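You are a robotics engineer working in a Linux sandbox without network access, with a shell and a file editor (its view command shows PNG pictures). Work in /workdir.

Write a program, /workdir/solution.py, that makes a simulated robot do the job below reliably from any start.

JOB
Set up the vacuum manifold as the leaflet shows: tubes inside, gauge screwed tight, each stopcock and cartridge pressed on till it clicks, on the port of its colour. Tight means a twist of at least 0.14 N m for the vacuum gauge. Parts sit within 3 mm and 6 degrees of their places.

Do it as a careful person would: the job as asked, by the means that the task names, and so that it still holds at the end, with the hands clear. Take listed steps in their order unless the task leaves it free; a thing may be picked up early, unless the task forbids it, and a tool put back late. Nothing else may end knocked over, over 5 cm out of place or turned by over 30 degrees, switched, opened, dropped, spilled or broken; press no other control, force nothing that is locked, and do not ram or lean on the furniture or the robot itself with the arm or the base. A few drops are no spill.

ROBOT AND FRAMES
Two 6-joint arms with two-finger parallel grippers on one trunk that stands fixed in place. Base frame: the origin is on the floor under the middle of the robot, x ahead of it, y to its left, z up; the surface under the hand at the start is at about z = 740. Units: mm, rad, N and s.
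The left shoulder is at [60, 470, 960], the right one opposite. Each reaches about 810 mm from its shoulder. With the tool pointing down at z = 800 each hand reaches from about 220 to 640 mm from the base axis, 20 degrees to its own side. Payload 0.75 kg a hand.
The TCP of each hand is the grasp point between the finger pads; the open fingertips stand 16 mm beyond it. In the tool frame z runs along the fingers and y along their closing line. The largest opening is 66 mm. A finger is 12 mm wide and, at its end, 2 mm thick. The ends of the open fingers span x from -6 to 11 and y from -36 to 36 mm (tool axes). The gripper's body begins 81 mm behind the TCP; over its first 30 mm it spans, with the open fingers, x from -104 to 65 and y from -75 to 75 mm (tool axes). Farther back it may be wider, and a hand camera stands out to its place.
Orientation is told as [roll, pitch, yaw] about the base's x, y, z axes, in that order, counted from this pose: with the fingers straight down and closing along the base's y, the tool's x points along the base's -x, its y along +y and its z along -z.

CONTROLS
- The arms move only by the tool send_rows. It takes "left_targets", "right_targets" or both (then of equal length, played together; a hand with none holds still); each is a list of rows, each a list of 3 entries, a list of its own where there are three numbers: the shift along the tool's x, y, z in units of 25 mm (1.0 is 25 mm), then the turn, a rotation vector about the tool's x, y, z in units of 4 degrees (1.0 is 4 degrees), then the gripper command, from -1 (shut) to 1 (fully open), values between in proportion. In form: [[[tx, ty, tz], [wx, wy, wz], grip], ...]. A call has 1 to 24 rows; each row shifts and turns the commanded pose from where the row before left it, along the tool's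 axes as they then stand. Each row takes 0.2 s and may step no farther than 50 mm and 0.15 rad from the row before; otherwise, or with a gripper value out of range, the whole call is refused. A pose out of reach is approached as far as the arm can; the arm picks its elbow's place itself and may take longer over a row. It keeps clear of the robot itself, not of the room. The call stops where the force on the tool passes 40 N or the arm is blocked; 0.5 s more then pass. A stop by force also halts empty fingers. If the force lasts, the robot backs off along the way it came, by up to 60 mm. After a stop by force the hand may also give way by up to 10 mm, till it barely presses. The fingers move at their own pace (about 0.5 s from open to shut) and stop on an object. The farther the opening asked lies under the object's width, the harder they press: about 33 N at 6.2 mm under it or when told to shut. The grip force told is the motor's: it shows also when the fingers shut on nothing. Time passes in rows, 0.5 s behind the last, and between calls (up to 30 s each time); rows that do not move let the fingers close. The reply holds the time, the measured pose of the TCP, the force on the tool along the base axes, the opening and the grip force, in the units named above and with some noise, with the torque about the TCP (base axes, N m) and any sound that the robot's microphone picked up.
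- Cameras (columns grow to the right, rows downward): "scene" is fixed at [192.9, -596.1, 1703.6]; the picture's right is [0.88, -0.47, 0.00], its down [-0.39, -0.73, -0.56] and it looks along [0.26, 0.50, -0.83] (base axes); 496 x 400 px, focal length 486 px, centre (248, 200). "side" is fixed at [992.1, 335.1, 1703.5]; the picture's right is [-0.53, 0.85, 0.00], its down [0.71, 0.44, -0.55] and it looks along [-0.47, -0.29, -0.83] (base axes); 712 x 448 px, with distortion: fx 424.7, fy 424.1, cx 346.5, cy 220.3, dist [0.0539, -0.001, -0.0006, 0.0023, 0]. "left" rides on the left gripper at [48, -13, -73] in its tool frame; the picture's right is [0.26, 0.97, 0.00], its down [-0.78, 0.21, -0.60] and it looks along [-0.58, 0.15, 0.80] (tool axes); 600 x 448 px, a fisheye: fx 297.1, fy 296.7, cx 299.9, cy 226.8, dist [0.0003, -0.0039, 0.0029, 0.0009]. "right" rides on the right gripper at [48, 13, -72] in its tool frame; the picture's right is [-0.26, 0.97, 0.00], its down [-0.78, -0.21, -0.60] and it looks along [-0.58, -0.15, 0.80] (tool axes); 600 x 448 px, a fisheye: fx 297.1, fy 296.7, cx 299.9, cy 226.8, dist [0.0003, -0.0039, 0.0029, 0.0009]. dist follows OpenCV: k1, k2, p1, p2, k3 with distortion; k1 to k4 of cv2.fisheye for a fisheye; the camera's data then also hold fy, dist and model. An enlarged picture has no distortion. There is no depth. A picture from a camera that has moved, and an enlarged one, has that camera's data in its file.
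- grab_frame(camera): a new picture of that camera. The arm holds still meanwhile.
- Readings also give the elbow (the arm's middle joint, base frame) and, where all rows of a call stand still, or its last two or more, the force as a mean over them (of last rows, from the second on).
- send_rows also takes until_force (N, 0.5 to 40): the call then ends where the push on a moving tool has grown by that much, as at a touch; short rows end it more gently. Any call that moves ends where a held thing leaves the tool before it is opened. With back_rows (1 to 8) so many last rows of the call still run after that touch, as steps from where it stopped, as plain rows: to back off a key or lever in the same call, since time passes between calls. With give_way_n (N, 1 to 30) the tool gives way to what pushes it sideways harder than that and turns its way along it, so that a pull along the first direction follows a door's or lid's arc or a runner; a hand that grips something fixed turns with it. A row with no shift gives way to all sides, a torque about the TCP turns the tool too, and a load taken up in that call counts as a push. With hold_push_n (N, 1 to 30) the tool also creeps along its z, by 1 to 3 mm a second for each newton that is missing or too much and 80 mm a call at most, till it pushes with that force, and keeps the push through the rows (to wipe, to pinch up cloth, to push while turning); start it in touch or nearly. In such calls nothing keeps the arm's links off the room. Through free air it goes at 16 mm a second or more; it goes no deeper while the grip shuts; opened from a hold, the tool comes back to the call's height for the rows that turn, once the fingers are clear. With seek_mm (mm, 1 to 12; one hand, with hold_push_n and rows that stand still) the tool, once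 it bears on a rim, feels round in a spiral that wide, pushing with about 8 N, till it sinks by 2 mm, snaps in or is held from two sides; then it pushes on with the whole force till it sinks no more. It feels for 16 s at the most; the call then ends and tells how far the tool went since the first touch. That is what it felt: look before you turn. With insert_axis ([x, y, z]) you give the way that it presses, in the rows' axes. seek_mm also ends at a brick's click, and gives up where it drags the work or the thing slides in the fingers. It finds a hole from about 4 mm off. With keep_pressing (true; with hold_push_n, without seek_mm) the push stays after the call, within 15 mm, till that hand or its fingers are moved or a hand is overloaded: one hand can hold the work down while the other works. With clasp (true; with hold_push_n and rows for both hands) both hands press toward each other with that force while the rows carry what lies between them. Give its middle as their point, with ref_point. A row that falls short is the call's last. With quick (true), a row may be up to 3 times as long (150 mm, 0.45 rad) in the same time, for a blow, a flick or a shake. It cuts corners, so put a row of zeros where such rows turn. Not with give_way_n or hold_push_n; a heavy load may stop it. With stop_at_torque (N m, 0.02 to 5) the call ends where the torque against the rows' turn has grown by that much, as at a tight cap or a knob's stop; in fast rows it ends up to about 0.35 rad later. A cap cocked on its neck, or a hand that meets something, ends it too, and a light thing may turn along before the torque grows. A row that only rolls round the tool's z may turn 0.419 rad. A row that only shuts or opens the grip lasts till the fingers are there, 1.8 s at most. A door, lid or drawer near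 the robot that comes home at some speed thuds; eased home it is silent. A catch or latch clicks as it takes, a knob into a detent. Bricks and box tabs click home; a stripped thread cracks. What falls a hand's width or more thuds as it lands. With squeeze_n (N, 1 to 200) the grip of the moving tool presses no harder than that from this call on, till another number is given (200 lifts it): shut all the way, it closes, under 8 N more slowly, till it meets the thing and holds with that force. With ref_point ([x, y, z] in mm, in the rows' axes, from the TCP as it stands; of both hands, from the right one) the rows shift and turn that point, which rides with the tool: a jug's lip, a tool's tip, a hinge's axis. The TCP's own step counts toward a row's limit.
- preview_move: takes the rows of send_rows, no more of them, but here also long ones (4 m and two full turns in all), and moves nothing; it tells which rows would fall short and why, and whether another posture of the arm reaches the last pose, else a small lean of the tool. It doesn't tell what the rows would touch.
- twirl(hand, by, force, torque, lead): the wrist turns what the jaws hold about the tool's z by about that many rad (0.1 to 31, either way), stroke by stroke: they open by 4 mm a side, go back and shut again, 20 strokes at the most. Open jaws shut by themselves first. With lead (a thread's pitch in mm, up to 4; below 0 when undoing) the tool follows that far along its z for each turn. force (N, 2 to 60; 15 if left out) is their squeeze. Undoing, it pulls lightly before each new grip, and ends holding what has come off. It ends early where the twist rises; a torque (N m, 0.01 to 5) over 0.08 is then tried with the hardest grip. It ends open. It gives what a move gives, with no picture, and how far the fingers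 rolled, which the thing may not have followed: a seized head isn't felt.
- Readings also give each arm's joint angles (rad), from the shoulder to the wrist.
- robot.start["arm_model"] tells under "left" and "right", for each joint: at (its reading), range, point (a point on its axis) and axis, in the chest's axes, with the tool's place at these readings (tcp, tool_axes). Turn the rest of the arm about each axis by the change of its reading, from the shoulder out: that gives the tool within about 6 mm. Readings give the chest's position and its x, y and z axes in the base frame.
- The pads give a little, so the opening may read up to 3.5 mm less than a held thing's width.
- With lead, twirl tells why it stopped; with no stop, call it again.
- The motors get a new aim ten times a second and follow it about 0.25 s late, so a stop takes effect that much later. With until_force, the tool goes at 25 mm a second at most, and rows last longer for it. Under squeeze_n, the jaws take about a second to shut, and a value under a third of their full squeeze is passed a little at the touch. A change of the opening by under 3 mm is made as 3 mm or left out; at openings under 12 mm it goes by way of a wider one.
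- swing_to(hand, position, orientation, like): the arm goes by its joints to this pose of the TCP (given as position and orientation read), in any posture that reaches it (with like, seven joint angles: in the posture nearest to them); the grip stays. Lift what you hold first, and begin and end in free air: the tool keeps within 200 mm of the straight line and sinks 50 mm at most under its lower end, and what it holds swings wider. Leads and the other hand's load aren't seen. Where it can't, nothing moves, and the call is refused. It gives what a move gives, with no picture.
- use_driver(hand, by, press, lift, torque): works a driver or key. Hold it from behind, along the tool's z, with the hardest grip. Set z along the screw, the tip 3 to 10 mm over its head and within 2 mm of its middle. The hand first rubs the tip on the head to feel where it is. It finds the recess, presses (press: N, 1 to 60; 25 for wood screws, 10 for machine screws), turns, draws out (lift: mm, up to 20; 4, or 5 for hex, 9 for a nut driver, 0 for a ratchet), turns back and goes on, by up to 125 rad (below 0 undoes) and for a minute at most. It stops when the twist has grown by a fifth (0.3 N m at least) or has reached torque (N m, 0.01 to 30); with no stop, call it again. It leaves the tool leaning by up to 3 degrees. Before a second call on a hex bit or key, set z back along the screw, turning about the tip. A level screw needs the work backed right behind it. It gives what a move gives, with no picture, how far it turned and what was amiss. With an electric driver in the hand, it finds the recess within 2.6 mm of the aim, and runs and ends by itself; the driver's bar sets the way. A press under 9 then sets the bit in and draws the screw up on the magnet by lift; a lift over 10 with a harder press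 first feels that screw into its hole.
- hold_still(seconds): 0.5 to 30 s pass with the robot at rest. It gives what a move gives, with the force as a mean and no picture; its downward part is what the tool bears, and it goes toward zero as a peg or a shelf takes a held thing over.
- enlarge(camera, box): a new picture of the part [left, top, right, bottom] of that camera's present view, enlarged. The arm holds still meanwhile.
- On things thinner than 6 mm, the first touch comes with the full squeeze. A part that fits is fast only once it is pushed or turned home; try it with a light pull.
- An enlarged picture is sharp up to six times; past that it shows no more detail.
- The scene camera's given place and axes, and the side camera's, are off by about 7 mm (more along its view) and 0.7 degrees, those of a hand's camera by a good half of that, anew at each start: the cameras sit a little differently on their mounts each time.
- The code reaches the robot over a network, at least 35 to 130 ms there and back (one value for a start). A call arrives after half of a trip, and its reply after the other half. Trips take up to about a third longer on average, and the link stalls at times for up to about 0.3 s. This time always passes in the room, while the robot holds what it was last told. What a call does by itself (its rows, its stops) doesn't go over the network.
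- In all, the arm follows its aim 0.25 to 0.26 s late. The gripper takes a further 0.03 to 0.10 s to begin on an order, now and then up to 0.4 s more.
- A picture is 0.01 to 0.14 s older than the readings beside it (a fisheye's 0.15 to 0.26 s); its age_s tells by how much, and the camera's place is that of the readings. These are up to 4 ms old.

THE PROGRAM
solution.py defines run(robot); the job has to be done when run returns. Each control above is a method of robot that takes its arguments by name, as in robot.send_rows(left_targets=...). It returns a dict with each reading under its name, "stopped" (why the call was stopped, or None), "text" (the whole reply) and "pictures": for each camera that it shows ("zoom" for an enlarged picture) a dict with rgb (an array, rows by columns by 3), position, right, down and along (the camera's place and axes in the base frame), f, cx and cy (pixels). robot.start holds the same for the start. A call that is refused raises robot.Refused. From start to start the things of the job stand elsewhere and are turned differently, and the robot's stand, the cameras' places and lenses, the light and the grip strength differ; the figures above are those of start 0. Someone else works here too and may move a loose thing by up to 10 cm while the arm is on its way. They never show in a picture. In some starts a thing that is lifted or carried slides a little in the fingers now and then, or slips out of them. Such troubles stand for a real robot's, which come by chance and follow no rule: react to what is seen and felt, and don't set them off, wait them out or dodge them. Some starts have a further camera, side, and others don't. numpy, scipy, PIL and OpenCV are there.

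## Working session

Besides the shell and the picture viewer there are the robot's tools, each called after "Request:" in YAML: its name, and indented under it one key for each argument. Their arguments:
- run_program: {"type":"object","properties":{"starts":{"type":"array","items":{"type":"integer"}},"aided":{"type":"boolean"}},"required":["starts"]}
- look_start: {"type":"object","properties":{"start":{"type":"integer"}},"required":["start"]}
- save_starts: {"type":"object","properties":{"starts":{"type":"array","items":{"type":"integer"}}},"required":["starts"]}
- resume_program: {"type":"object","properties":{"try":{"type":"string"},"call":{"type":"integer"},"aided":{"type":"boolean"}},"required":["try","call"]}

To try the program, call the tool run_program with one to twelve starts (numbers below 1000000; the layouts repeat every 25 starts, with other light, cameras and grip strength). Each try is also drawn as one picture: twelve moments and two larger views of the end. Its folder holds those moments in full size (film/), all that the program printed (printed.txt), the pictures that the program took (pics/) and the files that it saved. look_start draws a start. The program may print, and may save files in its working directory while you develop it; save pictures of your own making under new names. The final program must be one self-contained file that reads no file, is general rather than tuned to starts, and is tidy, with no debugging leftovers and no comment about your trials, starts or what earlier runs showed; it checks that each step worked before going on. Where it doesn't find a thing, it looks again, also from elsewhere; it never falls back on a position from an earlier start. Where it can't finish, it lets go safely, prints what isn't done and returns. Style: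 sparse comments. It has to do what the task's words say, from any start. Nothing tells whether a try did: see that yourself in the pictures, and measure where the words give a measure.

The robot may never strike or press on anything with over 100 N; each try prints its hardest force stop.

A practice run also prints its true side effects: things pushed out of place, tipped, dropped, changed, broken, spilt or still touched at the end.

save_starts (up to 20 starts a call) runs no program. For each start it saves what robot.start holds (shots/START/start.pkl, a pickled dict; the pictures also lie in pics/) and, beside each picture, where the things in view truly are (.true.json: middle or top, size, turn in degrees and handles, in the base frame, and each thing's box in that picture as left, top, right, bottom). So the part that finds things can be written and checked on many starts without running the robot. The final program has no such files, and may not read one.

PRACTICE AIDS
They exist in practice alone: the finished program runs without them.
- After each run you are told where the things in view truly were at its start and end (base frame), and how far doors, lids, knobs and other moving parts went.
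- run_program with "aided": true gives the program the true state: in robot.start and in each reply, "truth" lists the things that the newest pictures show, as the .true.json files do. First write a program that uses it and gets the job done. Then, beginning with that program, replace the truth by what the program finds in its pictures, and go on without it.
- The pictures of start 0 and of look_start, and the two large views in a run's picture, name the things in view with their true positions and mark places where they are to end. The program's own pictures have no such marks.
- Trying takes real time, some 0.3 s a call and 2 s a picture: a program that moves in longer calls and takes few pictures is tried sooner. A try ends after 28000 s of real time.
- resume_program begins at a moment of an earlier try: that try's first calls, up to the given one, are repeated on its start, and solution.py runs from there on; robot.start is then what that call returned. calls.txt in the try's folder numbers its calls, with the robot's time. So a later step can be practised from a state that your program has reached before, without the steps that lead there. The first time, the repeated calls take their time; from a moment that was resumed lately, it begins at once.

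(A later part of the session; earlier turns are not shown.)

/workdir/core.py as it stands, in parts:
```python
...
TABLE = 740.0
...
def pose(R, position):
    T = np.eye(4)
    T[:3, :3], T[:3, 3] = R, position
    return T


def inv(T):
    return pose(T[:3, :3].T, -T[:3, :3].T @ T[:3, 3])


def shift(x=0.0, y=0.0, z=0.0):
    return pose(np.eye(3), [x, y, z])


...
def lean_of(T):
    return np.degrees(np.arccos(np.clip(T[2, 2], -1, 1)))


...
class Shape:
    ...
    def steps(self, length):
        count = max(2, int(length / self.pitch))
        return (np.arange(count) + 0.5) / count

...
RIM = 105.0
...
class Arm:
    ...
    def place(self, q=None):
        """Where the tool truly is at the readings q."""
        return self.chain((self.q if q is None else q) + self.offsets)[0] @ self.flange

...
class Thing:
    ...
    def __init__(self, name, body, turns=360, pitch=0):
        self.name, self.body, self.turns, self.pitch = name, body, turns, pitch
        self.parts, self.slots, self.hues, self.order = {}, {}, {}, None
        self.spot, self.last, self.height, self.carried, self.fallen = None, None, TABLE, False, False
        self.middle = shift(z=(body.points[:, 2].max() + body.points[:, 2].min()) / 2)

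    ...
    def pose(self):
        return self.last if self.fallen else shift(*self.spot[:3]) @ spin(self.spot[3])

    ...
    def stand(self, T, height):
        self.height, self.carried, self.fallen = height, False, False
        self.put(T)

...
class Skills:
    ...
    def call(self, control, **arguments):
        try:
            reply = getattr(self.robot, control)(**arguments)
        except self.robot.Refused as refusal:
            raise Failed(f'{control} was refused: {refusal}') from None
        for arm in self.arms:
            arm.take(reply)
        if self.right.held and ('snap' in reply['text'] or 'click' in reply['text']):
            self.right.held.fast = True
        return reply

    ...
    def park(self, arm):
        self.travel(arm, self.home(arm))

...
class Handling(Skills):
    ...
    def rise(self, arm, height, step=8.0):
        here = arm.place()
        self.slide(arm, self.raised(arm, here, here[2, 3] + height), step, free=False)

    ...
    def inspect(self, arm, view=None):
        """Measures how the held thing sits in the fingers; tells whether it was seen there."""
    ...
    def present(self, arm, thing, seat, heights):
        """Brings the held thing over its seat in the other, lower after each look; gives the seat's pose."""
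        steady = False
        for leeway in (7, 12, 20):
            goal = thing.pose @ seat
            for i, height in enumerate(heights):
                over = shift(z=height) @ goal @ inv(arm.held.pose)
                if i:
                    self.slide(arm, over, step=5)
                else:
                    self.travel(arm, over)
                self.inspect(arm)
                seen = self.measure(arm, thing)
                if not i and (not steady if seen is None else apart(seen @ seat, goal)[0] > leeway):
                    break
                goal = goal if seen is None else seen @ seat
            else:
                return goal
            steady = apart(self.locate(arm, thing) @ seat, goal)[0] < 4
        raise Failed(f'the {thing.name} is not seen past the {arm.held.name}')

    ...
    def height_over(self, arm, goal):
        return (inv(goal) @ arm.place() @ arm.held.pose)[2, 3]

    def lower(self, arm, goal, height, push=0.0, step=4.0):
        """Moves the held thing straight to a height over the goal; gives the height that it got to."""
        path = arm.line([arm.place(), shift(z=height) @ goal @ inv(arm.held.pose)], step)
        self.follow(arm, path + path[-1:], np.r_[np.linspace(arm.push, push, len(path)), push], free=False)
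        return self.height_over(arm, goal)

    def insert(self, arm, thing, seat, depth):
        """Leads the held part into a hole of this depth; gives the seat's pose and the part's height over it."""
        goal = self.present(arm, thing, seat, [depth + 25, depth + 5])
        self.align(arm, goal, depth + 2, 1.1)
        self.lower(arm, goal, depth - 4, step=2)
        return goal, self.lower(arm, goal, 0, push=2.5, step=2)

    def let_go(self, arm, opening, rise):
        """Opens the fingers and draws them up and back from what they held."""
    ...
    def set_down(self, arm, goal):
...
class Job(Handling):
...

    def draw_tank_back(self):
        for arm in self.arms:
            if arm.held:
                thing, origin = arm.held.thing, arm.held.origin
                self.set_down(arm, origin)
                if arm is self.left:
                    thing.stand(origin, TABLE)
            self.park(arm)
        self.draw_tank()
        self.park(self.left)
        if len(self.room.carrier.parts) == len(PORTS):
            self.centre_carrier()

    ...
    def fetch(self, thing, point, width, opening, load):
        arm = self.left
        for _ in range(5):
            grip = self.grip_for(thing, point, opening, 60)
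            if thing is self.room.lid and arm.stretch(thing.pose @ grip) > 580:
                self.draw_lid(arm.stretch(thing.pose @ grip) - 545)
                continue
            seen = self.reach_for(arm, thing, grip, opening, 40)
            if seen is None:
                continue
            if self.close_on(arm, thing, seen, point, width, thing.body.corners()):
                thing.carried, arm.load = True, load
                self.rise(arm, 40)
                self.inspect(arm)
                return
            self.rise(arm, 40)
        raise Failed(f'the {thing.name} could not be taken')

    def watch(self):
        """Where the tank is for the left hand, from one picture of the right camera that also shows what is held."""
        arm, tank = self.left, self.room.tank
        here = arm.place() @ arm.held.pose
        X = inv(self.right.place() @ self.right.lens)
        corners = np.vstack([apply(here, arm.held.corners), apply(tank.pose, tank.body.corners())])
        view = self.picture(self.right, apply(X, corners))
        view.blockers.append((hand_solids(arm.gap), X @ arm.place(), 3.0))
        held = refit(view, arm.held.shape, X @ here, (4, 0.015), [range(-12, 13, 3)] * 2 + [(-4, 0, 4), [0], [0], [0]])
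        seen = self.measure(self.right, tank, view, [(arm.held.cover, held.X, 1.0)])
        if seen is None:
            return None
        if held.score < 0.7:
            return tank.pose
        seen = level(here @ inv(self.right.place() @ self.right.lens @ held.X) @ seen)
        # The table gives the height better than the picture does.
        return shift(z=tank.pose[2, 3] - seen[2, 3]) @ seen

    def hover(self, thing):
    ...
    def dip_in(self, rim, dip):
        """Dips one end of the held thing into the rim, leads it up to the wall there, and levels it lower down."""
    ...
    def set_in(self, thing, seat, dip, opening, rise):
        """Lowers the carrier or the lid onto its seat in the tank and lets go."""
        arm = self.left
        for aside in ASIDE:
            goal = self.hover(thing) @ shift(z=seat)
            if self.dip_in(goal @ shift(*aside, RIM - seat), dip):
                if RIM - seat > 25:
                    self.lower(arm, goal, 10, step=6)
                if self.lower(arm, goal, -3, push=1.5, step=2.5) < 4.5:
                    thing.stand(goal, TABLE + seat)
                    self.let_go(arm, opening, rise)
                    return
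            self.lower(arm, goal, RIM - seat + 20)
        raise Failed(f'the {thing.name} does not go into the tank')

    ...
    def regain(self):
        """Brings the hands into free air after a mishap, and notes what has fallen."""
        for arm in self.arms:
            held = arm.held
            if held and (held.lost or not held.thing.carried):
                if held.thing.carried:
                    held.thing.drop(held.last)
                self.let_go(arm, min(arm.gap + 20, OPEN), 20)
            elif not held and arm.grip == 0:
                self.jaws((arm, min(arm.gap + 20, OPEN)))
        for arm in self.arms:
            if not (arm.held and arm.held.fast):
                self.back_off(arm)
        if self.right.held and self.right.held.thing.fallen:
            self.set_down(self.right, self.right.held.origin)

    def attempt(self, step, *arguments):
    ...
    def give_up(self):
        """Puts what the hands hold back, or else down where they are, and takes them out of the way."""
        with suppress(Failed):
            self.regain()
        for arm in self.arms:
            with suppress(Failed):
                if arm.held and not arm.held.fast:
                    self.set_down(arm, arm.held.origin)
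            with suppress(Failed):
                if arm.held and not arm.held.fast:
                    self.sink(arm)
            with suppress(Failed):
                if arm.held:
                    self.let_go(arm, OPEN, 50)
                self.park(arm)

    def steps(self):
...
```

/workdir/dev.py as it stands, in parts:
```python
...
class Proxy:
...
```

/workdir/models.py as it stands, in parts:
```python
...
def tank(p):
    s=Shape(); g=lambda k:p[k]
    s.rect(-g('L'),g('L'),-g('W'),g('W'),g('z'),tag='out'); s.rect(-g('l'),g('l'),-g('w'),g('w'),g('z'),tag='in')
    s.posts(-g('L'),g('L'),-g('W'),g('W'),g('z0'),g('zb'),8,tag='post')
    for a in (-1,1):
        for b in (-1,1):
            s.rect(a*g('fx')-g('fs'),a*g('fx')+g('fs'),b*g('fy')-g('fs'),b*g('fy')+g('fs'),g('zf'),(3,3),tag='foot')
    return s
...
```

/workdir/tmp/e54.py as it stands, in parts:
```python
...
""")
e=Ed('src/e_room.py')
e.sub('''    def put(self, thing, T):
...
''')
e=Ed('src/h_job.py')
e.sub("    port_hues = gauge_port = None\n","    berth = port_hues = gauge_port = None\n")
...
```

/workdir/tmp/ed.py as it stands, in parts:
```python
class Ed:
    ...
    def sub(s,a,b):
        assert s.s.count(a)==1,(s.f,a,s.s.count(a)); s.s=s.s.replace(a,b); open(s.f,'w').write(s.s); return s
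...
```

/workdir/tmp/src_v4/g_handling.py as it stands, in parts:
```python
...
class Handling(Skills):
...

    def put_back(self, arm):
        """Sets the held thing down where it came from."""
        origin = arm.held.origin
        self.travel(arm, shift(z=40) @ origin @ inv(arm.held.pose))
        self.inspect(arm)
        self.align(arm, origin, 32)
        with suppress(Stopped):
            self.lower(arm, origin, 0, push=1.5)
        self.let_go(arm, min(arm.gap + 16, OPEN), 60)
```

```bash
cd /workdir && rm -rf runs/0[0-4]*/pics runs/0[0-4]*/pk runs/05[0-4]*/pics && PYTHONPATH=tmp python3 - <<'E'
from ed import Ed
Ed('src/h_job.py').sub('''        # The table gives the height better than the picture does.
        return shift(z=tank.pose[2, 3] - seen[2, 3]) @ seen
''','''        # The picture is least sure of the distance, so that is taken from the heights over the table.
        sight = here[:3, 3] - inv(X)[:3, 3]
        return shift(*sight * (tank.pose[2, 3] - seen[2, 3]) / sight[2]) @ seen
''')
Ed('src/h_job.py').sub('''        self.inspect(arm)
        return self.height_over(arm, rim) < -9 and lean_of(inv(rim) @ arm.place() @ arm.held.pose) < 2.2
''','''        return self.inspect(arm) and self.height_over(arm, rim) < -9 and lean_of(arm.place() @ arm.held.pose) < 2.2
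''')
Ed('src/h_job.py').sub('''            if self.dip_in(goal @ shift(*aside, RIM - seat), dip):
                if RIM - seat > 25:
                    self.lower(arm, goal, 10, step=6)
                if self.lower(arm, goal, -3, push=1.5, step=2.5) < 4.5:
                    thing.stand(goal, TABLE + seat)
                    self.let_go(arm, opening, rise)
                    return
''','''            if (self.dip_in(goal @ shift(*aside, RIM - seat), dip)
                    and (RIM - seat < 25 or self.lower(arm, goal, 10, step=6) < 25)
                    and self.lower(arm, goal, -3, push=1.5, step=2.5) < 4.5):
                thing.stand(goal, TABLE + seat)
                self.let_go(arm, opening, rise)
                return
''')
Ed('src/h_job.py').sub('''    def draw_tank_back(self):
        for arm in self.arms:
            if arm.held:
                thing, origin = arm.held.thing, arm.held.origin
                self.set_down(arm, origin)
                if arm is self.left:
                    thing.stand(origin, TABLE)
            self.park(arm)
''','''    def put_back(self, arm):
        """Sets what the hand holds down where it came from."""
        thing, origin = arm.held.thing, arm.held.origin
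        self.set_down(arm, origin)
        if arm is self.left:
            thing.stand(origin, TABLE)

    def draw_tank_back(self):
        for arm in self.arms:
            if arm.held:
                self.put_back(arm)
            self.park(arm)
''')
Ed('src/h_job.py').sub('''                thing.carried, arm.load = True, load
                self.rise(arm, 40)
''','''                if thing.height == TABLE and not thing.fallen:
                    thing.origin = seen
                thing.carried, arm.load, arm.held.origin = True, load, thing.origin
                self.rise(arm, 40)
''')
Ed('src/h_job.py').sub('''        if self.right.held and self.right.held.thing.fallen:
            self.set_down(self.right, self.right.held.origin)
''','''        for arm in self.arms:
            if arm.held and (arm is self.left or arm.held.thing.fallen):
                self.put_back(arm)
''')
Ed('src/h_job.py').sub('''                if arm.held and not arm.held.fast:
                    self.set_down(arm, arm.held.origin)
''','''                if arm.held and not arm.held.fast:
                    self.put_back(arm)
''')
Ed('src/h_job.py').sub('''        """Brings the hands into free air after a mishap, and notes what has fallen."""''','''        """Brings the hands into free air after a mishap, notes what has fallen, and frees the left for a new grip."""''')
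Ed('src/e_room.py').sub('''        self.spot, self.last, self.height, self.carried, self.fallen = None, None, TABLE, False, False
''','''        self.spot = self.last = self.origin = None
        self.height, self.carried, self.fallen = TABLE, False, False
''')
E
./build.sh; cat > tmp/dipsol.py <<'E'
import sys; sys.path.insert(0,'/workdir')
from dev import *
import dev
def run(robot):
    job=Job(Proxy(robot)); dev.judge=lambda j:None
    steps(job,['prepare','draw_tank','put_carrier','put_lid'])
E
cp tmp/dipsol.py solution.py; awk 'length>120' core.py | head
```

```text
(no output)
```

Request:
run_program:
  starts: [136,126,116,71,113,125,127,129,63,66,133,132]
  aided: true

```text
start 136: the program ran to its end; ended at 254 s after 121 calls; force stops 0; side effects: none; picture: runs/058_start136/film.png
truly, at the start (base frame, mm): manifold tank middle [458.0, 19.0, 793.0], turned -92.0 degrees; tube carrier middle [450.0, 383.0, 786.0], turned -117.0 degrees; manifold lid middle [635.0, 360.0, 763.0], turned -90.0 degrees; collection tube middle [626.0, -219.0, 787.0], turned -87.0 degrees; collection tube middle [627.0, -259.0, 787.0], turned -87.0 degrees; collection tube middle [629.0, -299.0, 787.0], turned -87.0 degrees; collection tube middle [631.0, -339.0, 787.0], turned -87.0 degrees; collection tube middle [633.0, -379.0, 787.0], turned -87.0 degrees; red stopcock middle [419.0, -236.0, 764.0], turned -89.0 degrees; red cartridge middle [559.0, -293.0, 782.0], turned -87.0 degrees; yellow stopcock middle [420.0, -316.0, 764.0], turned -89.0 degrees; yellow cartridge middle [554.0, -173.0, 782.0], turned -87.0 degrees; green stopcock middle [418.0, -156.0, 764.0], turned -89.0 degrees; green cartridge middle [561.0, -333.0, 782.0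], turned -87.0 degrees; blue stopcock middle [419.0, -196.0, 764.0], turned -89.0 degrees; blue cartridge middle [557.0, -253.0, 782.0], turned -87.0 degrees
truly, at the end (base frame, mm): manifold tank middle [302.0, 5.0, 793.0], turned -90.0 degrees; tube carrier middle [299.0, 8.0, 794.0], turned -90.0 degrees; manifold lid middle [303.0, 4.0, 855.0], turned -90.0 degrees; collection tube middle [626.0, -219.0, 787.0], turned -87.0 degrees; collection tube middle [627.0, -259.0, 787.0], turned -87.0 degrees; collection tube middle [629.0, -299.0, 787.0], turned -87.0 degrees; collection tube middle [631.0, -339.0, 787.0], turned -87.0 degrees; collection tube middle [633.0, -379.0, 787.0], turned -87.0 degrees; red stopcock middle [419.0, -236.0, 764.0], turned -89.0 degrees; red cartridge middle [559.0, -293.0, 782.0], turned -87.0 degrees; yellow stopcock middle [420.0, -316.0, 764.0], turned -89.0 degrees; yellow cartridge middle [554.0, -173.0, 782.0], turned -87.0 degrees; green stopcock middle [418.0, -156.0, 764.0], turned -89.0 degrees; green cartridge middle [561.0, -333.0, 782.0], turned -87.0 degrees; blue stopcock middle [419.0, -196.0, 764.0], turned -89.0 degrees; blue cartridge middle [557.0, -253.0, 782.0], turned -87.0 degrees

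start 126: the program ran to its end; ended at 249 s after 124 calls; force stops 0; side effects: none; picture: runs/058_start126/film.png
truly, at the start (base frame, mm): manifold tank middle [452.0, 61.0, 793.0], turned -76.0 degrees; tube carrier middle [382.0, 381.0, 786.0], turned -72.0 degrees; manifold lid middle [626.0, 384.0, 763.0], turned -88.0 degrees; collection tube middle [651.0, -254.0, 787.0], turned -80.0 degrees; collection tube middle [658.0, -294.0, 787.0], turned -80.0 degrees; collection tube middle [664.0, -333.0, 787.0], turned -80.0 degrees; collection tube middle [671.0, -372.0, 787.0], turned -80.0 degrees; collection tube middle [678.0, -412.0, 787.0], turned -80.0 degrees; red stopcock middle [339.0, -247.0, 764.0], turned -73.0 degrees; red cartridge middle [578.0, -275.0, 782.0], turned -86.0 degrees; yellow stopcock middle [363.0, -323.0, 764.0], turned -73.0 degrees; yellow cartridge middle [569.0, -155.0, 782.0], turned -86.0 degrees; green stopcock middle [315.0, -171.0, 764.0], turned -73.0 degrees; green cartridge middle [581.0, -315.0, 782.0], turned -86.0 degrees; blue stopcock middle [327.0, -209.0, 764.0], turned -73.0 degrees; blue cartridge middle [575.0, -235.0, 782.0], turned -86.0 degrees
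truly, at the end (base frame, mm): manifold tank middle [334.0, 23.0, 793.0], turned -75.0 degrees; tube carrier middle [331.0, 21.0, 794.0], turned -75.0 degrees; manifold lid middle [335.0, 22.0, 855.0], turned -75.0 degrees; collection tube middle [651.0, -254.0, 787.0], turned -80.0 degrees; collection tube middle [658.0, -294.0, 787.0], turned -80.0 degrees; collection tube middle [664.0, -333.0, 787.0], turned -80.0 degrees; collection tube middle [671.0, -372.0, 787.0], turned -80.0 degrees; collection tube middle [678.0, -412.0, 787.0], turned -80.0 degrees; red stopcock middle [339.0, -247.0, 764.0], turned -73.0 degrees; red cartridge middle [578.0, -275.0, 782.0], turned -86.0 degrees; yellow stopcock middle [363.0, -323.0, 764.0], turned -73.0 degrees; yellow cartridge middle [569.0, -155.0, 782.0], turned -86.0 degrees; green stopcock middle [315.0, -171.0, 764.0], turned -73.0 degrees; green cartridge middle [581.0, -315.0, 782.0], turned -86.0 degrees; blue stopcock middle [327.0, -209.0, 764.0], turned -73.0 degrees; blue cartridge middle [575.0, -235.0, 782.0], turned -86.0 degrees

start 116: the program ran to its end; ended at 266 s after 123 calls; force stops 0; side effects: none; picture: runs/058_start116/film.png
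truly, at the start (base frame, mm): manifold tank middle [499.0, 64.0, 793.0], turned -113.0 degrees; tube carrier middle [445.0, 381.0, 786.0], turned -81.0 degrees; manifold lid middle [622.0, 374.0, 763.0], turned -89.0 degrees; collection tube middle [649.0, -135.0, 787.0], turned -91.0 degrees; collection tube middle [649.0, -175.0, 787.0], turned -91.0 degrees; collection tube middle [648.0, -215.0, 787.0], turned -91.0 degrees; collection tube middle [648.0, -255.0, 787.0], turned -91.0 degrees; collection tube middle [647.0, -295.0, 787.0], turned -91.0 degrees; red stopcock middle [412.0, -272.0, 764.0], turned -99.0 degrees; red cartridge middle [582.0, -385.0, 782.0], turned -90.0 degrees; yellow stopcock middle [400.0, -351.0, 764.0], turned -99.0 degrees; yellow cartridge middle [582.0, -265.0, 782.0], turned -90.0 degrees; green stopcock middle [424.0, -193.0, 764.0], turned -99.0 degrees; green cartridge middle [581.0, -425.0, 782.0], turned -90.0 degrees; blue stopcock middle [418.0, -232.0, 764.0], turned -99.0 degrees; blue cartridge middle [582.0, -345.0, 782.0], turned -90.0 degrees
truly, at the end (base frame, mm): manifold tank middle [304.0, 8.0, 793.0], turned -91.0 degrees; tube carrier middle [305.0, 9.0, 794.0], turned -91.0 degrees; manifold lid middle [303.0, 7.0, 855.0], turned -91.0 degrees; collection tube middle [649.0, -135.0, 787.0], turned -91.0 degrees; collection tube middle [649.0, -175.0, 787.0], turned -91.0 degrees; collection tube middle [648.0, -215.0, 787.0], turned -91.0 degrees; collection tube middle [648.0, -255.0, 787.0], turned -91.0 degrees; collection tube middle [647.0, -295.0, 787.0], turned -91.0 degrees; red stopcock middle [412.0, -272.0, 764.0], turned -99.0 degrees; red cartridge middle [582.0, -385.0, 782.0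], turned -90.0 degrees; yellow stopcock middle [400.0, -351.0, 764.0], turned -99.0 degrees; yellow cartridge middle [582.0, -265.0, 782.0], turned -90.0 degrees; green stopcock middle [424.0, -193.0, 764.0], turned -99.0 degrees; green cartridge middle [581.0, -425.0, 782.0], turned -90.0 degrees; blue stopcock middle [418.0, -232.0, 764.0], turned -99.0 degrees; blue cartridge middle [582.0, -345.0, 782.0], turned -90.0 degrees

start 71: the program ran to its end; ended at 244 s after 117 calls; force stops 0; side effects: none; picture: runs/058_start71/film.png
truly, at the start (base frame, mm): manifold tank middle [478.0, 69.0, 793.0], turned -75.0 degrees; tube carrier middle [443.0, 374.0, 786.0], turned -88.0 degrees; manifold lid middle [629.0, 363.0, 763.0], turned -88.0 degrees; collection tube middle [693.0, -248.0, 787.0], turned -108.0 degrees; collection tube middle [680.0, -286.0, 787.0], turned -108.0 degrees; collection tube middle [668.0, -324.0, 787.0], turned -108.0 degrees; collection tube middle [655.0, -362.0, 787.0], turned -108.0 degrees; collection tube middle [642.0, -400.0, 787.0], turned -108.0 degrees; red stopcock middle [400.0, -282.0, 764.0], turned -104.0 degrees; red cartridge middle [569.0, -275.0, 782.0], turned -92.0 degrees; yellow stopcock middle [381.0, -360.0, 764.0], turned -104.0 degrees; yellow cartridge middle [574.0, -155.0, 782.0], turned -92.0 degrees; green stopcock middle [418.0, -204.0, 764.0], turned -104.0 degrees; green cartridge middle [568.0, -315.0, 782.0], turned -92.0 degrees; blue stopcock middle [409.0, -243.0, 764.0], turned -104.0 degrees; blue cartridge middle [571.0, -235.0, 782.0], turned -92.0 degrees
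truly, at the end (base frame, mm): manifold tank middle [330.0, 22.0, 793.0], turned -75.0 degrees; tube carrier middle [330.0, 24.0, 794.0], turned -75.0 degrees; manifold lid middle [332.0, 22.0, 855.0], turned -75.0 degrees; collection tube middle [693.0, -248.0, 787.0], turned -108.0 degrees; collection tube middle [680.0, -286.0, 787.0], turned -108.0 degrees; collection tube middle [668.0, -324.0, 787.0], turned -108.0 degrees; collection tube middle [655.0, -362.0, 787.0], turned -108.0 degrees; collection tube middle [642.0, -400.0, 787.0], turned -108.0 degrees; red stopcock middle [400.0, -282.0, 764.0], turned -104.0 degrees; red cartridge middle [569.0, -275.0, 782.0], turned -92.0 degrees; yellow stopcock middle [381.0, -360.0, 764.0], turned -104.0 degrees; yellow cartridge middle [574.0, -155.0, 782.0], turned -92.0 degrees; green stopcock middle [418.0, -204.0, 764.0], turned -104.0 degrees; green cartridge middle [568.0, -315.0, 782.0], turned -92.0 degrees; blue stopcock middle [409.0, -243.0, 764.0], turned -104.0 degrees; blue cartridge middle [571.0, -235.0, 782.0], turned -92.0 degrees

start 113: the program ran to its end; ended at 255 s after 126 calls; force stops 0; side effects: none; picture: runs/058_start113/film.png
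truly, at the start (base frame, mm): manifold tank middle [481.0, 58.0, 793.0], turned -75.0 degrees; tube carrier middle [466.0, 351.0, 786.0], turned -80.0 degrees; manifold lid middle [635.0, 360.0, 763.0], turned -90.0 degrees; collection tube middle [659.0, -156.0, 787.0], turned -91.0 degrees; collection tube middle [658.0, -196.0, 787.0], turned -91.0 degrees; collection tube middle [657.0, -236.0, 787.0], turned -91.0 degrees; collection tube middle [657.0, -276.0, 787.0], turned -91.0 degrees; collection tube middle [656.0, -316.0, 787.0], turned -91.0 degrees; red stopcock middle [364.0, -304.0, 764.0], turned -89.0 degrees; red cartridge middle [581.0, -280.0, 782.0], turned -86.0 degrees; yellow stopcock middle [365.0, -384.0, 764.0], turned -89.0 degrees; yellow cartridge middle [572.0, -160.0, 782.0], turned -86.0 degrees; green stopcock middle [362.0, -224.0, 764.0], turned -89.0 degrees; green cartridge middle [584.0, -320.0, 782.0], turned -86.0 degrees; blue stopcock middle [363.0, -264.0, 764.0], turned -89.0 degrees; blue cartridge middle [578.0, -240.0, 782.0], turned -86.0 degrees
truly, at the end (base frame, mm): manifold tank middle [327.0, 23.0, 793.0], turned -74.0 degrees; tube carrier middle [326.0, 25.0, 794.0], turned -74.0 degrees; manifold lid middle [328.0, 22.0, 855.0], turned -74.0 degrees; collection tube middle [659.0, -156.0, 787.0], turned -91.0 degrees; collection tube middle [658.0, -196.0, 787.0], turned -91.0 degrees; collection tube middle [657.0, -236.0, 787.0], turned -91.0 degrees; collection tube middle [657.0, -276.0, 787.0], turned -91.0 degrees; collection tube middle [656.0, -316.0, 787.0], turned -91.0 degrees; red stopcock middle [364.0, -304.0, 764.0], turned -89.0 degrees; red cartridge middle [581.0, -280.0, 782.0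], turned -86.0 degrees; yellow stopcock middle [365.0, -384.0, 764.0], turned -89.0 degrees; yellow cartridge middle [572.0, -160.0, 782.0], turned -86.0 degrees; green stopcock middle [362.0, -224.0, 764.0], turned -89.0 degrees; green cartridge middle [584.0, -320.0, 782.0], turned -86.0 degrees; blue stopcock middle [363.0, -264.0, 764.0], turned -89.0 degrees; blue cartridge middle [578.0, -240.0, 782.0], turned -86.0 degrees

start 125: the program ran to its end; ended at 255 s after 126 calls; force stops 0; side effects: none; picture: runs/058_start125/film.png
truly, at the start (base frame, mm): manifold tank middle [463.0, 67.0, 793.0], turned -68.0 degrees; tube carrier middle [404.0, 356.0, 786.0], turned -118.0 degrees; manifold lid middle [621.0, 362.0, 763.0], turned -88.0 degrees; collection tube middle [682.0, -258.0, 787.0], turned -104.0 degrees; collection tube middle [672.0, -297.0, 787.0], turned -104.0 degrees; collection tube middle [663.0, -336.0, 787.0], turned -104.0 degrees; collection tube middle [653.0, -375.0, 787.0], turned -104.0 degrees; collection tube middle [643.0, -414.0, 787.0], turned -104.0 degrees; red stopcock middle [357.0, -212.0, 764.0], turned -98.0 degrees; red cartridge middle [558.0, -243.0, 782.0], turned -89.0 degrees; yellow stopcock middle [346.0, -292.0, 764.0], turned -98.0 degrees; yellow cartridge middle [556.0, -123.0, 782.0], turned -89.0 degrees; green stopcock middle [368.0, -133.0, 764.0], turned -98.0 degrees; green cartridge middle [558.0, -283.0, 782.0], turned -89.0 degrees; blue stopcock middle [362.0, -173.0, 764.0], turned -98.0 degrees; blue cartridge middle [557.0, -203.0, 782.0], turned -89.0 degrees
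truly, at the end (base frame, mm): manifold tank middle [348.0, 60.0, 793.0], turned -65.0 degrees; tube carrier middle [347.0, 58.0, 794.0], turned -65.0 degrees; manifold lid middle [349.0, 59.0, 855.0], turned -65.0 degrees; collection tube middle [682.0, -258.0, 787.0], turned -104.0 degrees; collection tube middle [672.0, -297.0, 787.0], turned -104.0 degrees; collection tube middle [663.0, -336.0, 787.0], turned -104.0 degrees; collection tube middle [653.0, -375.0, 787.0], turned -104.0 degrees; collection tube middle [643.0, -414.0, 787.0], turned -104.0 degrees; red stopcock middle [357.0, -212.0, 764.0], turned -98.0 degrees; red cartridge middle [558.0, -243.0, 782.0], turned -89.0 degrees; yellow stopcock middle [346.0, -292.0, 764.0], turned -98.0 degrees; yellow cartridge middle [556.0, -123.0, 782.0], turned -89.0 degrees; green stopcock middle [368.0, -133.0, 764.0], turned -98.0 degrees; green cartridge middle [558.0, -283.0, 782.0], turned -89.0 degrees; blue stopcock middle [362.0, -173.0, 764.0], turned -98.0 degrees; blue cartridge middle [557.0, -203.0, 782.0], turned -89.0 degrees

start 127: the program ran to its end; ended at 362 s after 167 calls; force stops 0; side effects: none; picture: runs/058_start127/film.png
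truly, at the start (base frame, mm): manifold tank middle [473.0, 26.0, 793.0], turned -81.0 degrees; tube carrier middle [389.0, 352.0, 786.0], turned -68.0 degrees; manifold lid middle [635.0, 360.0, 763.0], turned -90.0 degrees; collection tube middle [690.0, -227.0, 787.0], turned -101.0 degrees; collection tube middle [682.0, -266.0, 787.0], turned -101.0 degrees; collection tube middle [674.0, -306.0, 787.0], turned -101.0 degrees; collection tube middle [666.0, -345.0, 787.0], turned -101.0 degrees; collection tube middle [658.0, -384.0, 787.0], turned -101.0 degrees; red stopcock middle [396.0, -243.0, 764.0], turned -79.0 degrees; red cartridge middle [575.0, -374.0, 782.0], turned -85.0 degrees; yellow stopcock middle [411.0, -321.0, 764.0], turned -79.0 degrees; yellow cartridge middle [566.0, -255.0, 782.0], turned -85.0 degrees; green stopcock middle [381.0, -164.0, 764.0], turned -79.0 degrees; green cartridge middle [579.0, -414.0, 782.0], turned -85.0 degrees; blue stopcock middle [388.0, -204.0, 764.0], turned -79.0 degrees; blue cartridge middle [572.0, -334.0, 782.0], turned -85.0 degrees
truly, at the end (base frame, mm): manifold tank middle [328.0, 22.0, 793.0], turned -75.0 degrees; tube carrier middle [327.0, 20.0, 794.0], turned -75.0 degrees; manifold lid middle [329.0, 21.0, 855.0], turned -75.0 degrees; collection tube middle [690.0, -227.0, 787.0], turned -101.0 degrees; collection tube middle [682.0, -266.0, 787.0], turned -101.0 degrees; collection tube middle [674.0, -306.0, 787.0], turned -101.0 degrees; collection tube middle [666.0, -345.0, 787.0], turned -101.0 degrees; collection tube middle [658.0, -384.0, 787.0], turned -101.0 degrees; red stopcock middle [396.0, -243.0, 764.0], turned -79.0 degrees; red cartridge middle [575.0, -374.0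, 782.0], turned -85.0 degrees; yellow stopcock middle [411.0, -321.0, 764.0], turned -79.0 degrees; yellow cartridge middle [566.0, -255.0, 782.0], turned -85.0 degrees; green stopcock middle [381.0, -164.0, 764.0], turned -79.0 degrees; green cartridge middle [579.0, -414.0, 782.0], turned -85.0 degrees; blue stopcock middle [388.0, -204.0, 764.0], turned -79.0 degrees; blue cartridge middle [572.0, -334.0, 782.0], turned -85.0 degrees
Trying again: the lid has slipped out of the fingers

start 129: the program ran to its end; ended at 245 s after 117 calls; force stops 0; side effects: none; picture: runs/058_start129/film.png
truly, at the start (base frame, mm): manifold tank middle [470.0, 56.0, 793.0], turned -76.0 degrees; tube carrier middle [424.0, 378.0, 786.0], turned -103.0 degrees; manifold lid middle [619.0, 350.0, 763.0], turned -88.0 degrees; collection tube middle [633.0, -251.0, 787.0], turned -88.0 degrees; collection tube middle [634.0, -291.0, 787.0], turned -88.0 degrees; collection tube middle [636.0, -331.0, 787.0], turned -88.0 degrees; collection tube middle [637.0, -371.0, 787.0], turned -88.0 degrees; collection tube middle [638.0, -411.0, 787.0], turned -88.0 degrees; red stopcock middle [347.0, -275.0, 764.0], turned -102.0 degrees; red cartridge middle [548.0, -361.0, 782.0], turned -89.0 degrees; yellow stopcock middle [330.0, -353.0, 764.0], turned -102.0 degrees; yellow cartridge middle [545.0, -241.0, 782.0], turned -89.0 degrees; green stopcock middle [364.0, -197.0, 764.0], turned -102.0 degrees; green cartridge middle [549.0, -401.0, 782.0], turned -89.0 degrees; blue stopcock middle [355.0, -236.0, 764.0], turned -102.0 degrees; blue cartridge middle [547.0, -321.0, 782.0], turned -89.0 degrees
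truly, at the end (base frame, mm): manifold tank middle [335.0, 23.0, 793.0], turned -75.0 degrees; tube carrier middle [335.0, 23.0, 794.0], turned -75.0 degrees; manifold lid middle [337.0, 22.0, 855.0], turned -75.0 degrees; collection tube middle [633.0, -251.0, 787.0], turned -88.0 degrees; collection tube middle [634.0, -291.0, 787.0], turned -88.0 degrees; collection tube middle [636.0, -331.0, 787.0], turned -88.0 degrees; collection tube middle [637.0, -371.0, 787.0], turned -88.0 degrees; collection tube middle [638.0, -411.0, 787.0], turned -88.0 degrees; red stopcock middle [347.0, -275.0, 764.0], turned -102.0 degrees; red cartridge middle [548.0, -361.0, 782.0], turned -89.0 degrees; yellow stopcock middle [330.0, -353.0, 764.0], turned -102.0 degrees; yellow cartridge middle [545.0, -241.0, 782.0], turned -89.0 degrees; green stopcock middle [364.0, -197.0, 764.0], turned -102.0 degrees; green cartridge middle [549.0, -401.0, 782.0], turned -89.0 degrees; blue stopcock middle [355.0, -236.0, 764.0], turned -102.0 degrees; blue cartridge middle [547.0, -321.0, 782.0], turned -89.0 degrees

start 63: the program ran to its end; ended at 257 s after 123 calls; force stops 0; side effects: none; picture: runs/058_start63/film.png
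truly, at the start (base frame, mm): manifold tank middle [481.0, 58.0, 793.0], turned -75.0 degrees; tube carrier middle [466.0, 351.0, 786.0], turned -80.0 degrees; manifold lid middle [635.0, 360.0, 763.0], turned -90.0 degrees; collection tube middle [659.0, -156.0, 787.0], turned -91.0 degrees; collection tube middle [658.0, -196.0, 787.0], turned -91.0 degrees; collection tube middle [657.0, -236.0, 787.0], turned -91.0 degrees; collection tube middle [657.0, -276.0, 787.0], turned -91.0 degrees; collection tube middle [656.0, -316.0, 787.0], turned -91.0 degrees; red stopcock middle [364.0, -304.0, 764.0], turned -89.0 degrees; red cartridge middle [581.0, -280.0, 782.0], turned -86.0 degrees; yellow stopcock middle [365.0, -384.0, 764.0], turned -89.0 degrees; yellow cartridge middle [572.0, -160.0, 782.0], turned -86.0 degrees; green stopcock middle [362.0, -224.0, 764.0], turned -89.0 degrees; green cartridge middle [584.0, -320.0, 782.0], turned -86.0 degrees; blue stopcock middle [363.0, -264.0, 764.0], turned -89.0 degrees; blue cartridge middle [578.0, -240.0, 782.0], turned -86.0 degrees
truly, at the end (base frame, mm): manifold tank middle [328.0, 24.0, 793.0], turned -75.0 degrees; tube carrier middle [325.0, 24.0, 794.0], turned -75.0 degrees; manifold lid middle [328.0, 24.0, 855.0], turned -75.0 degrees; collection tube middle [659.0, -156.0, 787.0], turned -91.0 degrees; collection tube middle [658.0, -196.0, 787.0], turned -91.0 degrees; collection tube middle [657.0, -236.0, 787.0], turned -91.0 degrees; collection tube middle [657.0, -276.0, 787.0], turned -91.0 degrees; collection tube middle [656.0, -316.0, 787.0], turned -91.0 degrees; red stopcock middle [364.0, -304.0, 764.0], turned -89.0 degrees; red cartridge middle [581.0, -280.0, 782.0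], turned -86.0 degrees; yellow stopcock middle [365.0, -384.0, 764.0], turned -89.0 degrees; yellow cartridge middle [572.0, -160.0, 782.0], turned -86.0 degrees; green stopcock middle [362.0, -224.0, 764.0], turned -89.0 degrees; green cartridge middle [584.0, -320.0, 782.0], turned -86.0 degrees; blue stopcock middle [363.0, -264.0, 764.0], turned -89.0 degrees; blue cartridge middle [578.0, -240.0, 782.0], turned -86.0 degrees

start 66: the program ran to its end; ended at 294 s after 142 calls; force stops 0; side effects: none; picture: runs/058_start66/film.png
truly, at the start (base frame, mm): manifold tank middle [499.0, 64.0, 793.0], turned -113.0 degrees; tube carrier middle [445.0, 381.0, 786.0], turned -81.0 degrees; manifold lid middle [622.0, 374.0, 763.0], turned -89.0 degrees; collection tube middle [649.0, -135.0, 787.0], turned -91.0 degrees; collection tube middle [649.0, -175.0, 787.0], turned -91.0 degrees; collection tube middle [648.0, -215.0, 787.0], turned -91.0 degrees; collection tube middle [648.0, -255.0, 787.0], turned -91.0 degrees; collection tube middle [647.0, -295.0, 787.0], turned -91.0 degrees; red stopcock middle [412.0, -272.0, 764.0], turned -99.0 degrees; red cartridge middle [582.0, -385.0, 782.0], turned -90.0 degrees; yellow stopcock middle [400.0, -351.0, 764.0], turned -99.0 degrees; yellow cartridge middle [582.0, -265.0, 782.0], turned -90.0 degrees; green stopcock middle [424.0, -193.0, 764.0], turned -99.0 degrees; green cartridge middle [581.0, -425.0, 782.0], turned -90.0 degrees; blue stopcock middle [418.0, -232.0, 764.0], turned -99.0 degrees; blue cartridge middle [582.0, -345.0, 782.0], turned -90.0 degrees
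truly, at the end (base frame, mm): manifold tank middle [302.0, 11.0, 793.0], turned -91.0 degrees; tube carrier middle [301.0, 13.0, 794.0], turned -91.0 degrees; manifold lid middle [301.0, 10.0, 855.0], turned -90.0 degrees; collection tube middle [649.0, -135.0, 787.0], turned -91.0 degrees; collection tube middle [649.0, -175.0, 787.0], turned -91.0 degrees; collection tube middle [648.0, -215.0, 787.0], turned -91.0 degrees; collection tube middle [648.0, -255.0, 787.0], turned -91.0 degrees; collection tube middle [647.0, -295.0, 787.0], turned -91.0 degrees; red stopcock middle [412.0, -272.0, 764.0], turned -99.0 degrees; red cartridge middle [582.0, -385.0, 782.0], turned -90.0 degrees; yellow stopcock middle [400.0, -351.0, 764.0], turned -99.0 degrees; yellow cartridge middle [582.0, -265.0, 782.0], turned -90.0 degrees; green stopcock middle [424.0, -193.0, 764.0], turned -99.0 degrees; green cartridge middle [581.0, -425.0, 782.0], turned -90.0 degrees; blue stopcock middle [418.0, -232.0, 764.0], turned -99.0 degrees; blue cartridge middle [582.0, -345.0, 782.0], turned -90.0 degrees

start 133: the program ran to its end; ended at 253 s after 121 calls; force stops 0; side effects: none; picture: runs/058_start133/film.png
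truly, at the start (base frame, mm): manifold tank middle [509.0, 68.0, 793.0], turned -61.0 degrees; tube carrier middle [480.0, 378.0, 786.0], turned -87.0 degrees; manifold lid middle [626.0, 365.0, 763.0], turned -91.0 degrees; collection tube middle [662.0, -187.0, 787.0], turned -94.0 degrees; collection tube middle [659.0, -227.0, 787.0], turned -94.0 degrees; collection tube middle [656.0, -267.0, 787.0], turned -94.0 degrees; collection tube middle [653.0, -307.0, 787.0], turned -94.0 degrees; collection tube middle [650.0, -347.0, 787.0], turned -94.0 degrees; red stopcock middle [424.0, -201.0, 764.0], turned -96.0 degrees; red cartridge middle [573.0, -328.0, 782.0], turned -81.0 degrees; yellow stopcock middle [416.0, -281.0, 764.0], turned -96.0 degrees; yellow cartridge middle [554.0, -209.0, 782.0], turned -81.0 degrees; green stopcock middle [433.0, -122.0, 764.0], turned -96.0 degrees; green cartridge middle [580.0, -367.0, 782.0], turned -81.0 degrees; blue stopcock middle [429.0, -162.0, 764.0], turned -96.0 degrees; blue cartridge middle [567.0, -288.0, 782.0], turned -81.0 degrees
truly, at the end (base frame, mm): manifold tank middle [318.0, 32.0, 793.0], turned -84.0 degrees; tube carrier middle [317.0, 31.0, 794.0], turned -85.0 degrees; manifold lid middle [317.0, 30.0, 855.0], turned -84.0 degrees; collection tube middle [662.0, -187.0, 787.0], turned -94.0 degrees; collection tube middle [659.0, -227.0, 787.0], turned -94.0 degrees; collection tube middle [656.0, -267.0, 787.0], turned -94.0 degrees; collection tube middle [653.0, -307.0, 787.0], turned -94.0 degrees; collection tube middle [650.0, -347.0, 787.0], turned -94.0 degrees; red stopcock middle [424.0, -201.0, 764.0], turned -96.0 degrees; red cartridge middle [573.0, -328.0, 782.0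], turned -81.0 degrees; yellow stopcock middle [416.0, -281.0, 764.0], turned -96.0 degrees; yellow cartridge middle [554.0, -209.0, 782.0], turned -81.0 degrees; green stopcock middle [433.0, -122.0, 764.0], turned -96.0 degrees; green cartridge middle [580.0, -367.0, 782.0], turned -81.0 degrees; blue stopcock middle [429.0, -162.0, 764.0], turned -96.0 degrees; blue cartridge middle [567.0, -288.0, 782.0], turned -81.0 degrees

start 132: the program ran to its end; ended at 258 s after 124 calls; force stops 0; side effects: none; picture: runs/058_start132/film.png
truly, at the start (base frame, mm): manifold tank middle [456.0, 4.0, 793.0], turned -95.0 degrees; tube carrier middle [379.0, 297.0, 786.0], turned -68.0 degrees; manifold lid middle [635.0, 360.0, 763.0], turned -90.0 degrees; collection tube middle [650.0, -185.0, 787.0], turned -88.0 degrees; collection tube middle [651.0, -225.0, 787.0], turned -88.0 degrees; collection tube middle [653.0, -265.0, 787.0], turned -88.0 degrees; collection tube middle [654.0, -305.0, 787.0], turned -88.0 degrees; collection tube middle [655.0, -345.0, 787.0], turned -88.0 degrees; red stopcock middle [374.0, -249.0, 764.0], turned -64.0 degrees; red cartridge middle [562.0, -377.0, 782.0], turned -95.0 degrees; yellow stopcock middle [409.0, -321.0, 764.0], turned -64.0 degrees; yellow cartridge middle [574.0, -258.0, 782.0], turned -95.0 degrees; green stopcock middle [338.0, -178.0, 764.0], turned -64.0 degrees; green cartridge middle [559.0, -417.0, 782.0], turned -95.0 degrees; blue stopcock middle [356.0, -213.0, 764.0], turned -64.0 degrees; blue cartridge middle [566.0, -337.0, 782.0], turned -95.0 degrees
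truly, at the end (base frame, mm): manifold tank middle [287.0, 10.0, 793.0], turned -90.0 degrees; tube carrier middle [286.0, 11.0, 794.0], turned -90.0 degrees; manifold lid middle [287.0, 9.0, 855.0], turned -90.0 degrees; collection tube middle [650.0, -185.0, 787.0], turned -88.0 degrees; collection tube middle [651.0, -225.0, 787.0], turned -88.0 degrees; collection tube middle [653.0, -265.0, 787.0], turned -88.0 degrees; collection tube middle [654.0, -305.0, 787.0], turned -88.0 degrees; collection tube middle [655.0, -345.0, 787.0], turned -88.0 degrees; red stopcock middle [374.0, -249.0, 764.0], turned -64.0 degrees; red cartridge middle [562.0, -377.0, 782.0], turned -95.0 degrees; yellow stopcock middle [409.0, -321.0, 764.0], turned -64.0 degrees; yellow cartridge middle [574.0, -258.0, 782.0], turned -95.0 degrees; green stopcock middle [338.0, -178.0, 764.0], turned -64.0 degrees; green cartridge middle [559.0, -417.0, 782.0], turned -95.0 degrees; blue stopcock middle [356.0, -213.0, 764.0], turned -64.0 degrees; blue cartridge middle [566.0, -337.0, 782.0], turned -95.0 degrees
```

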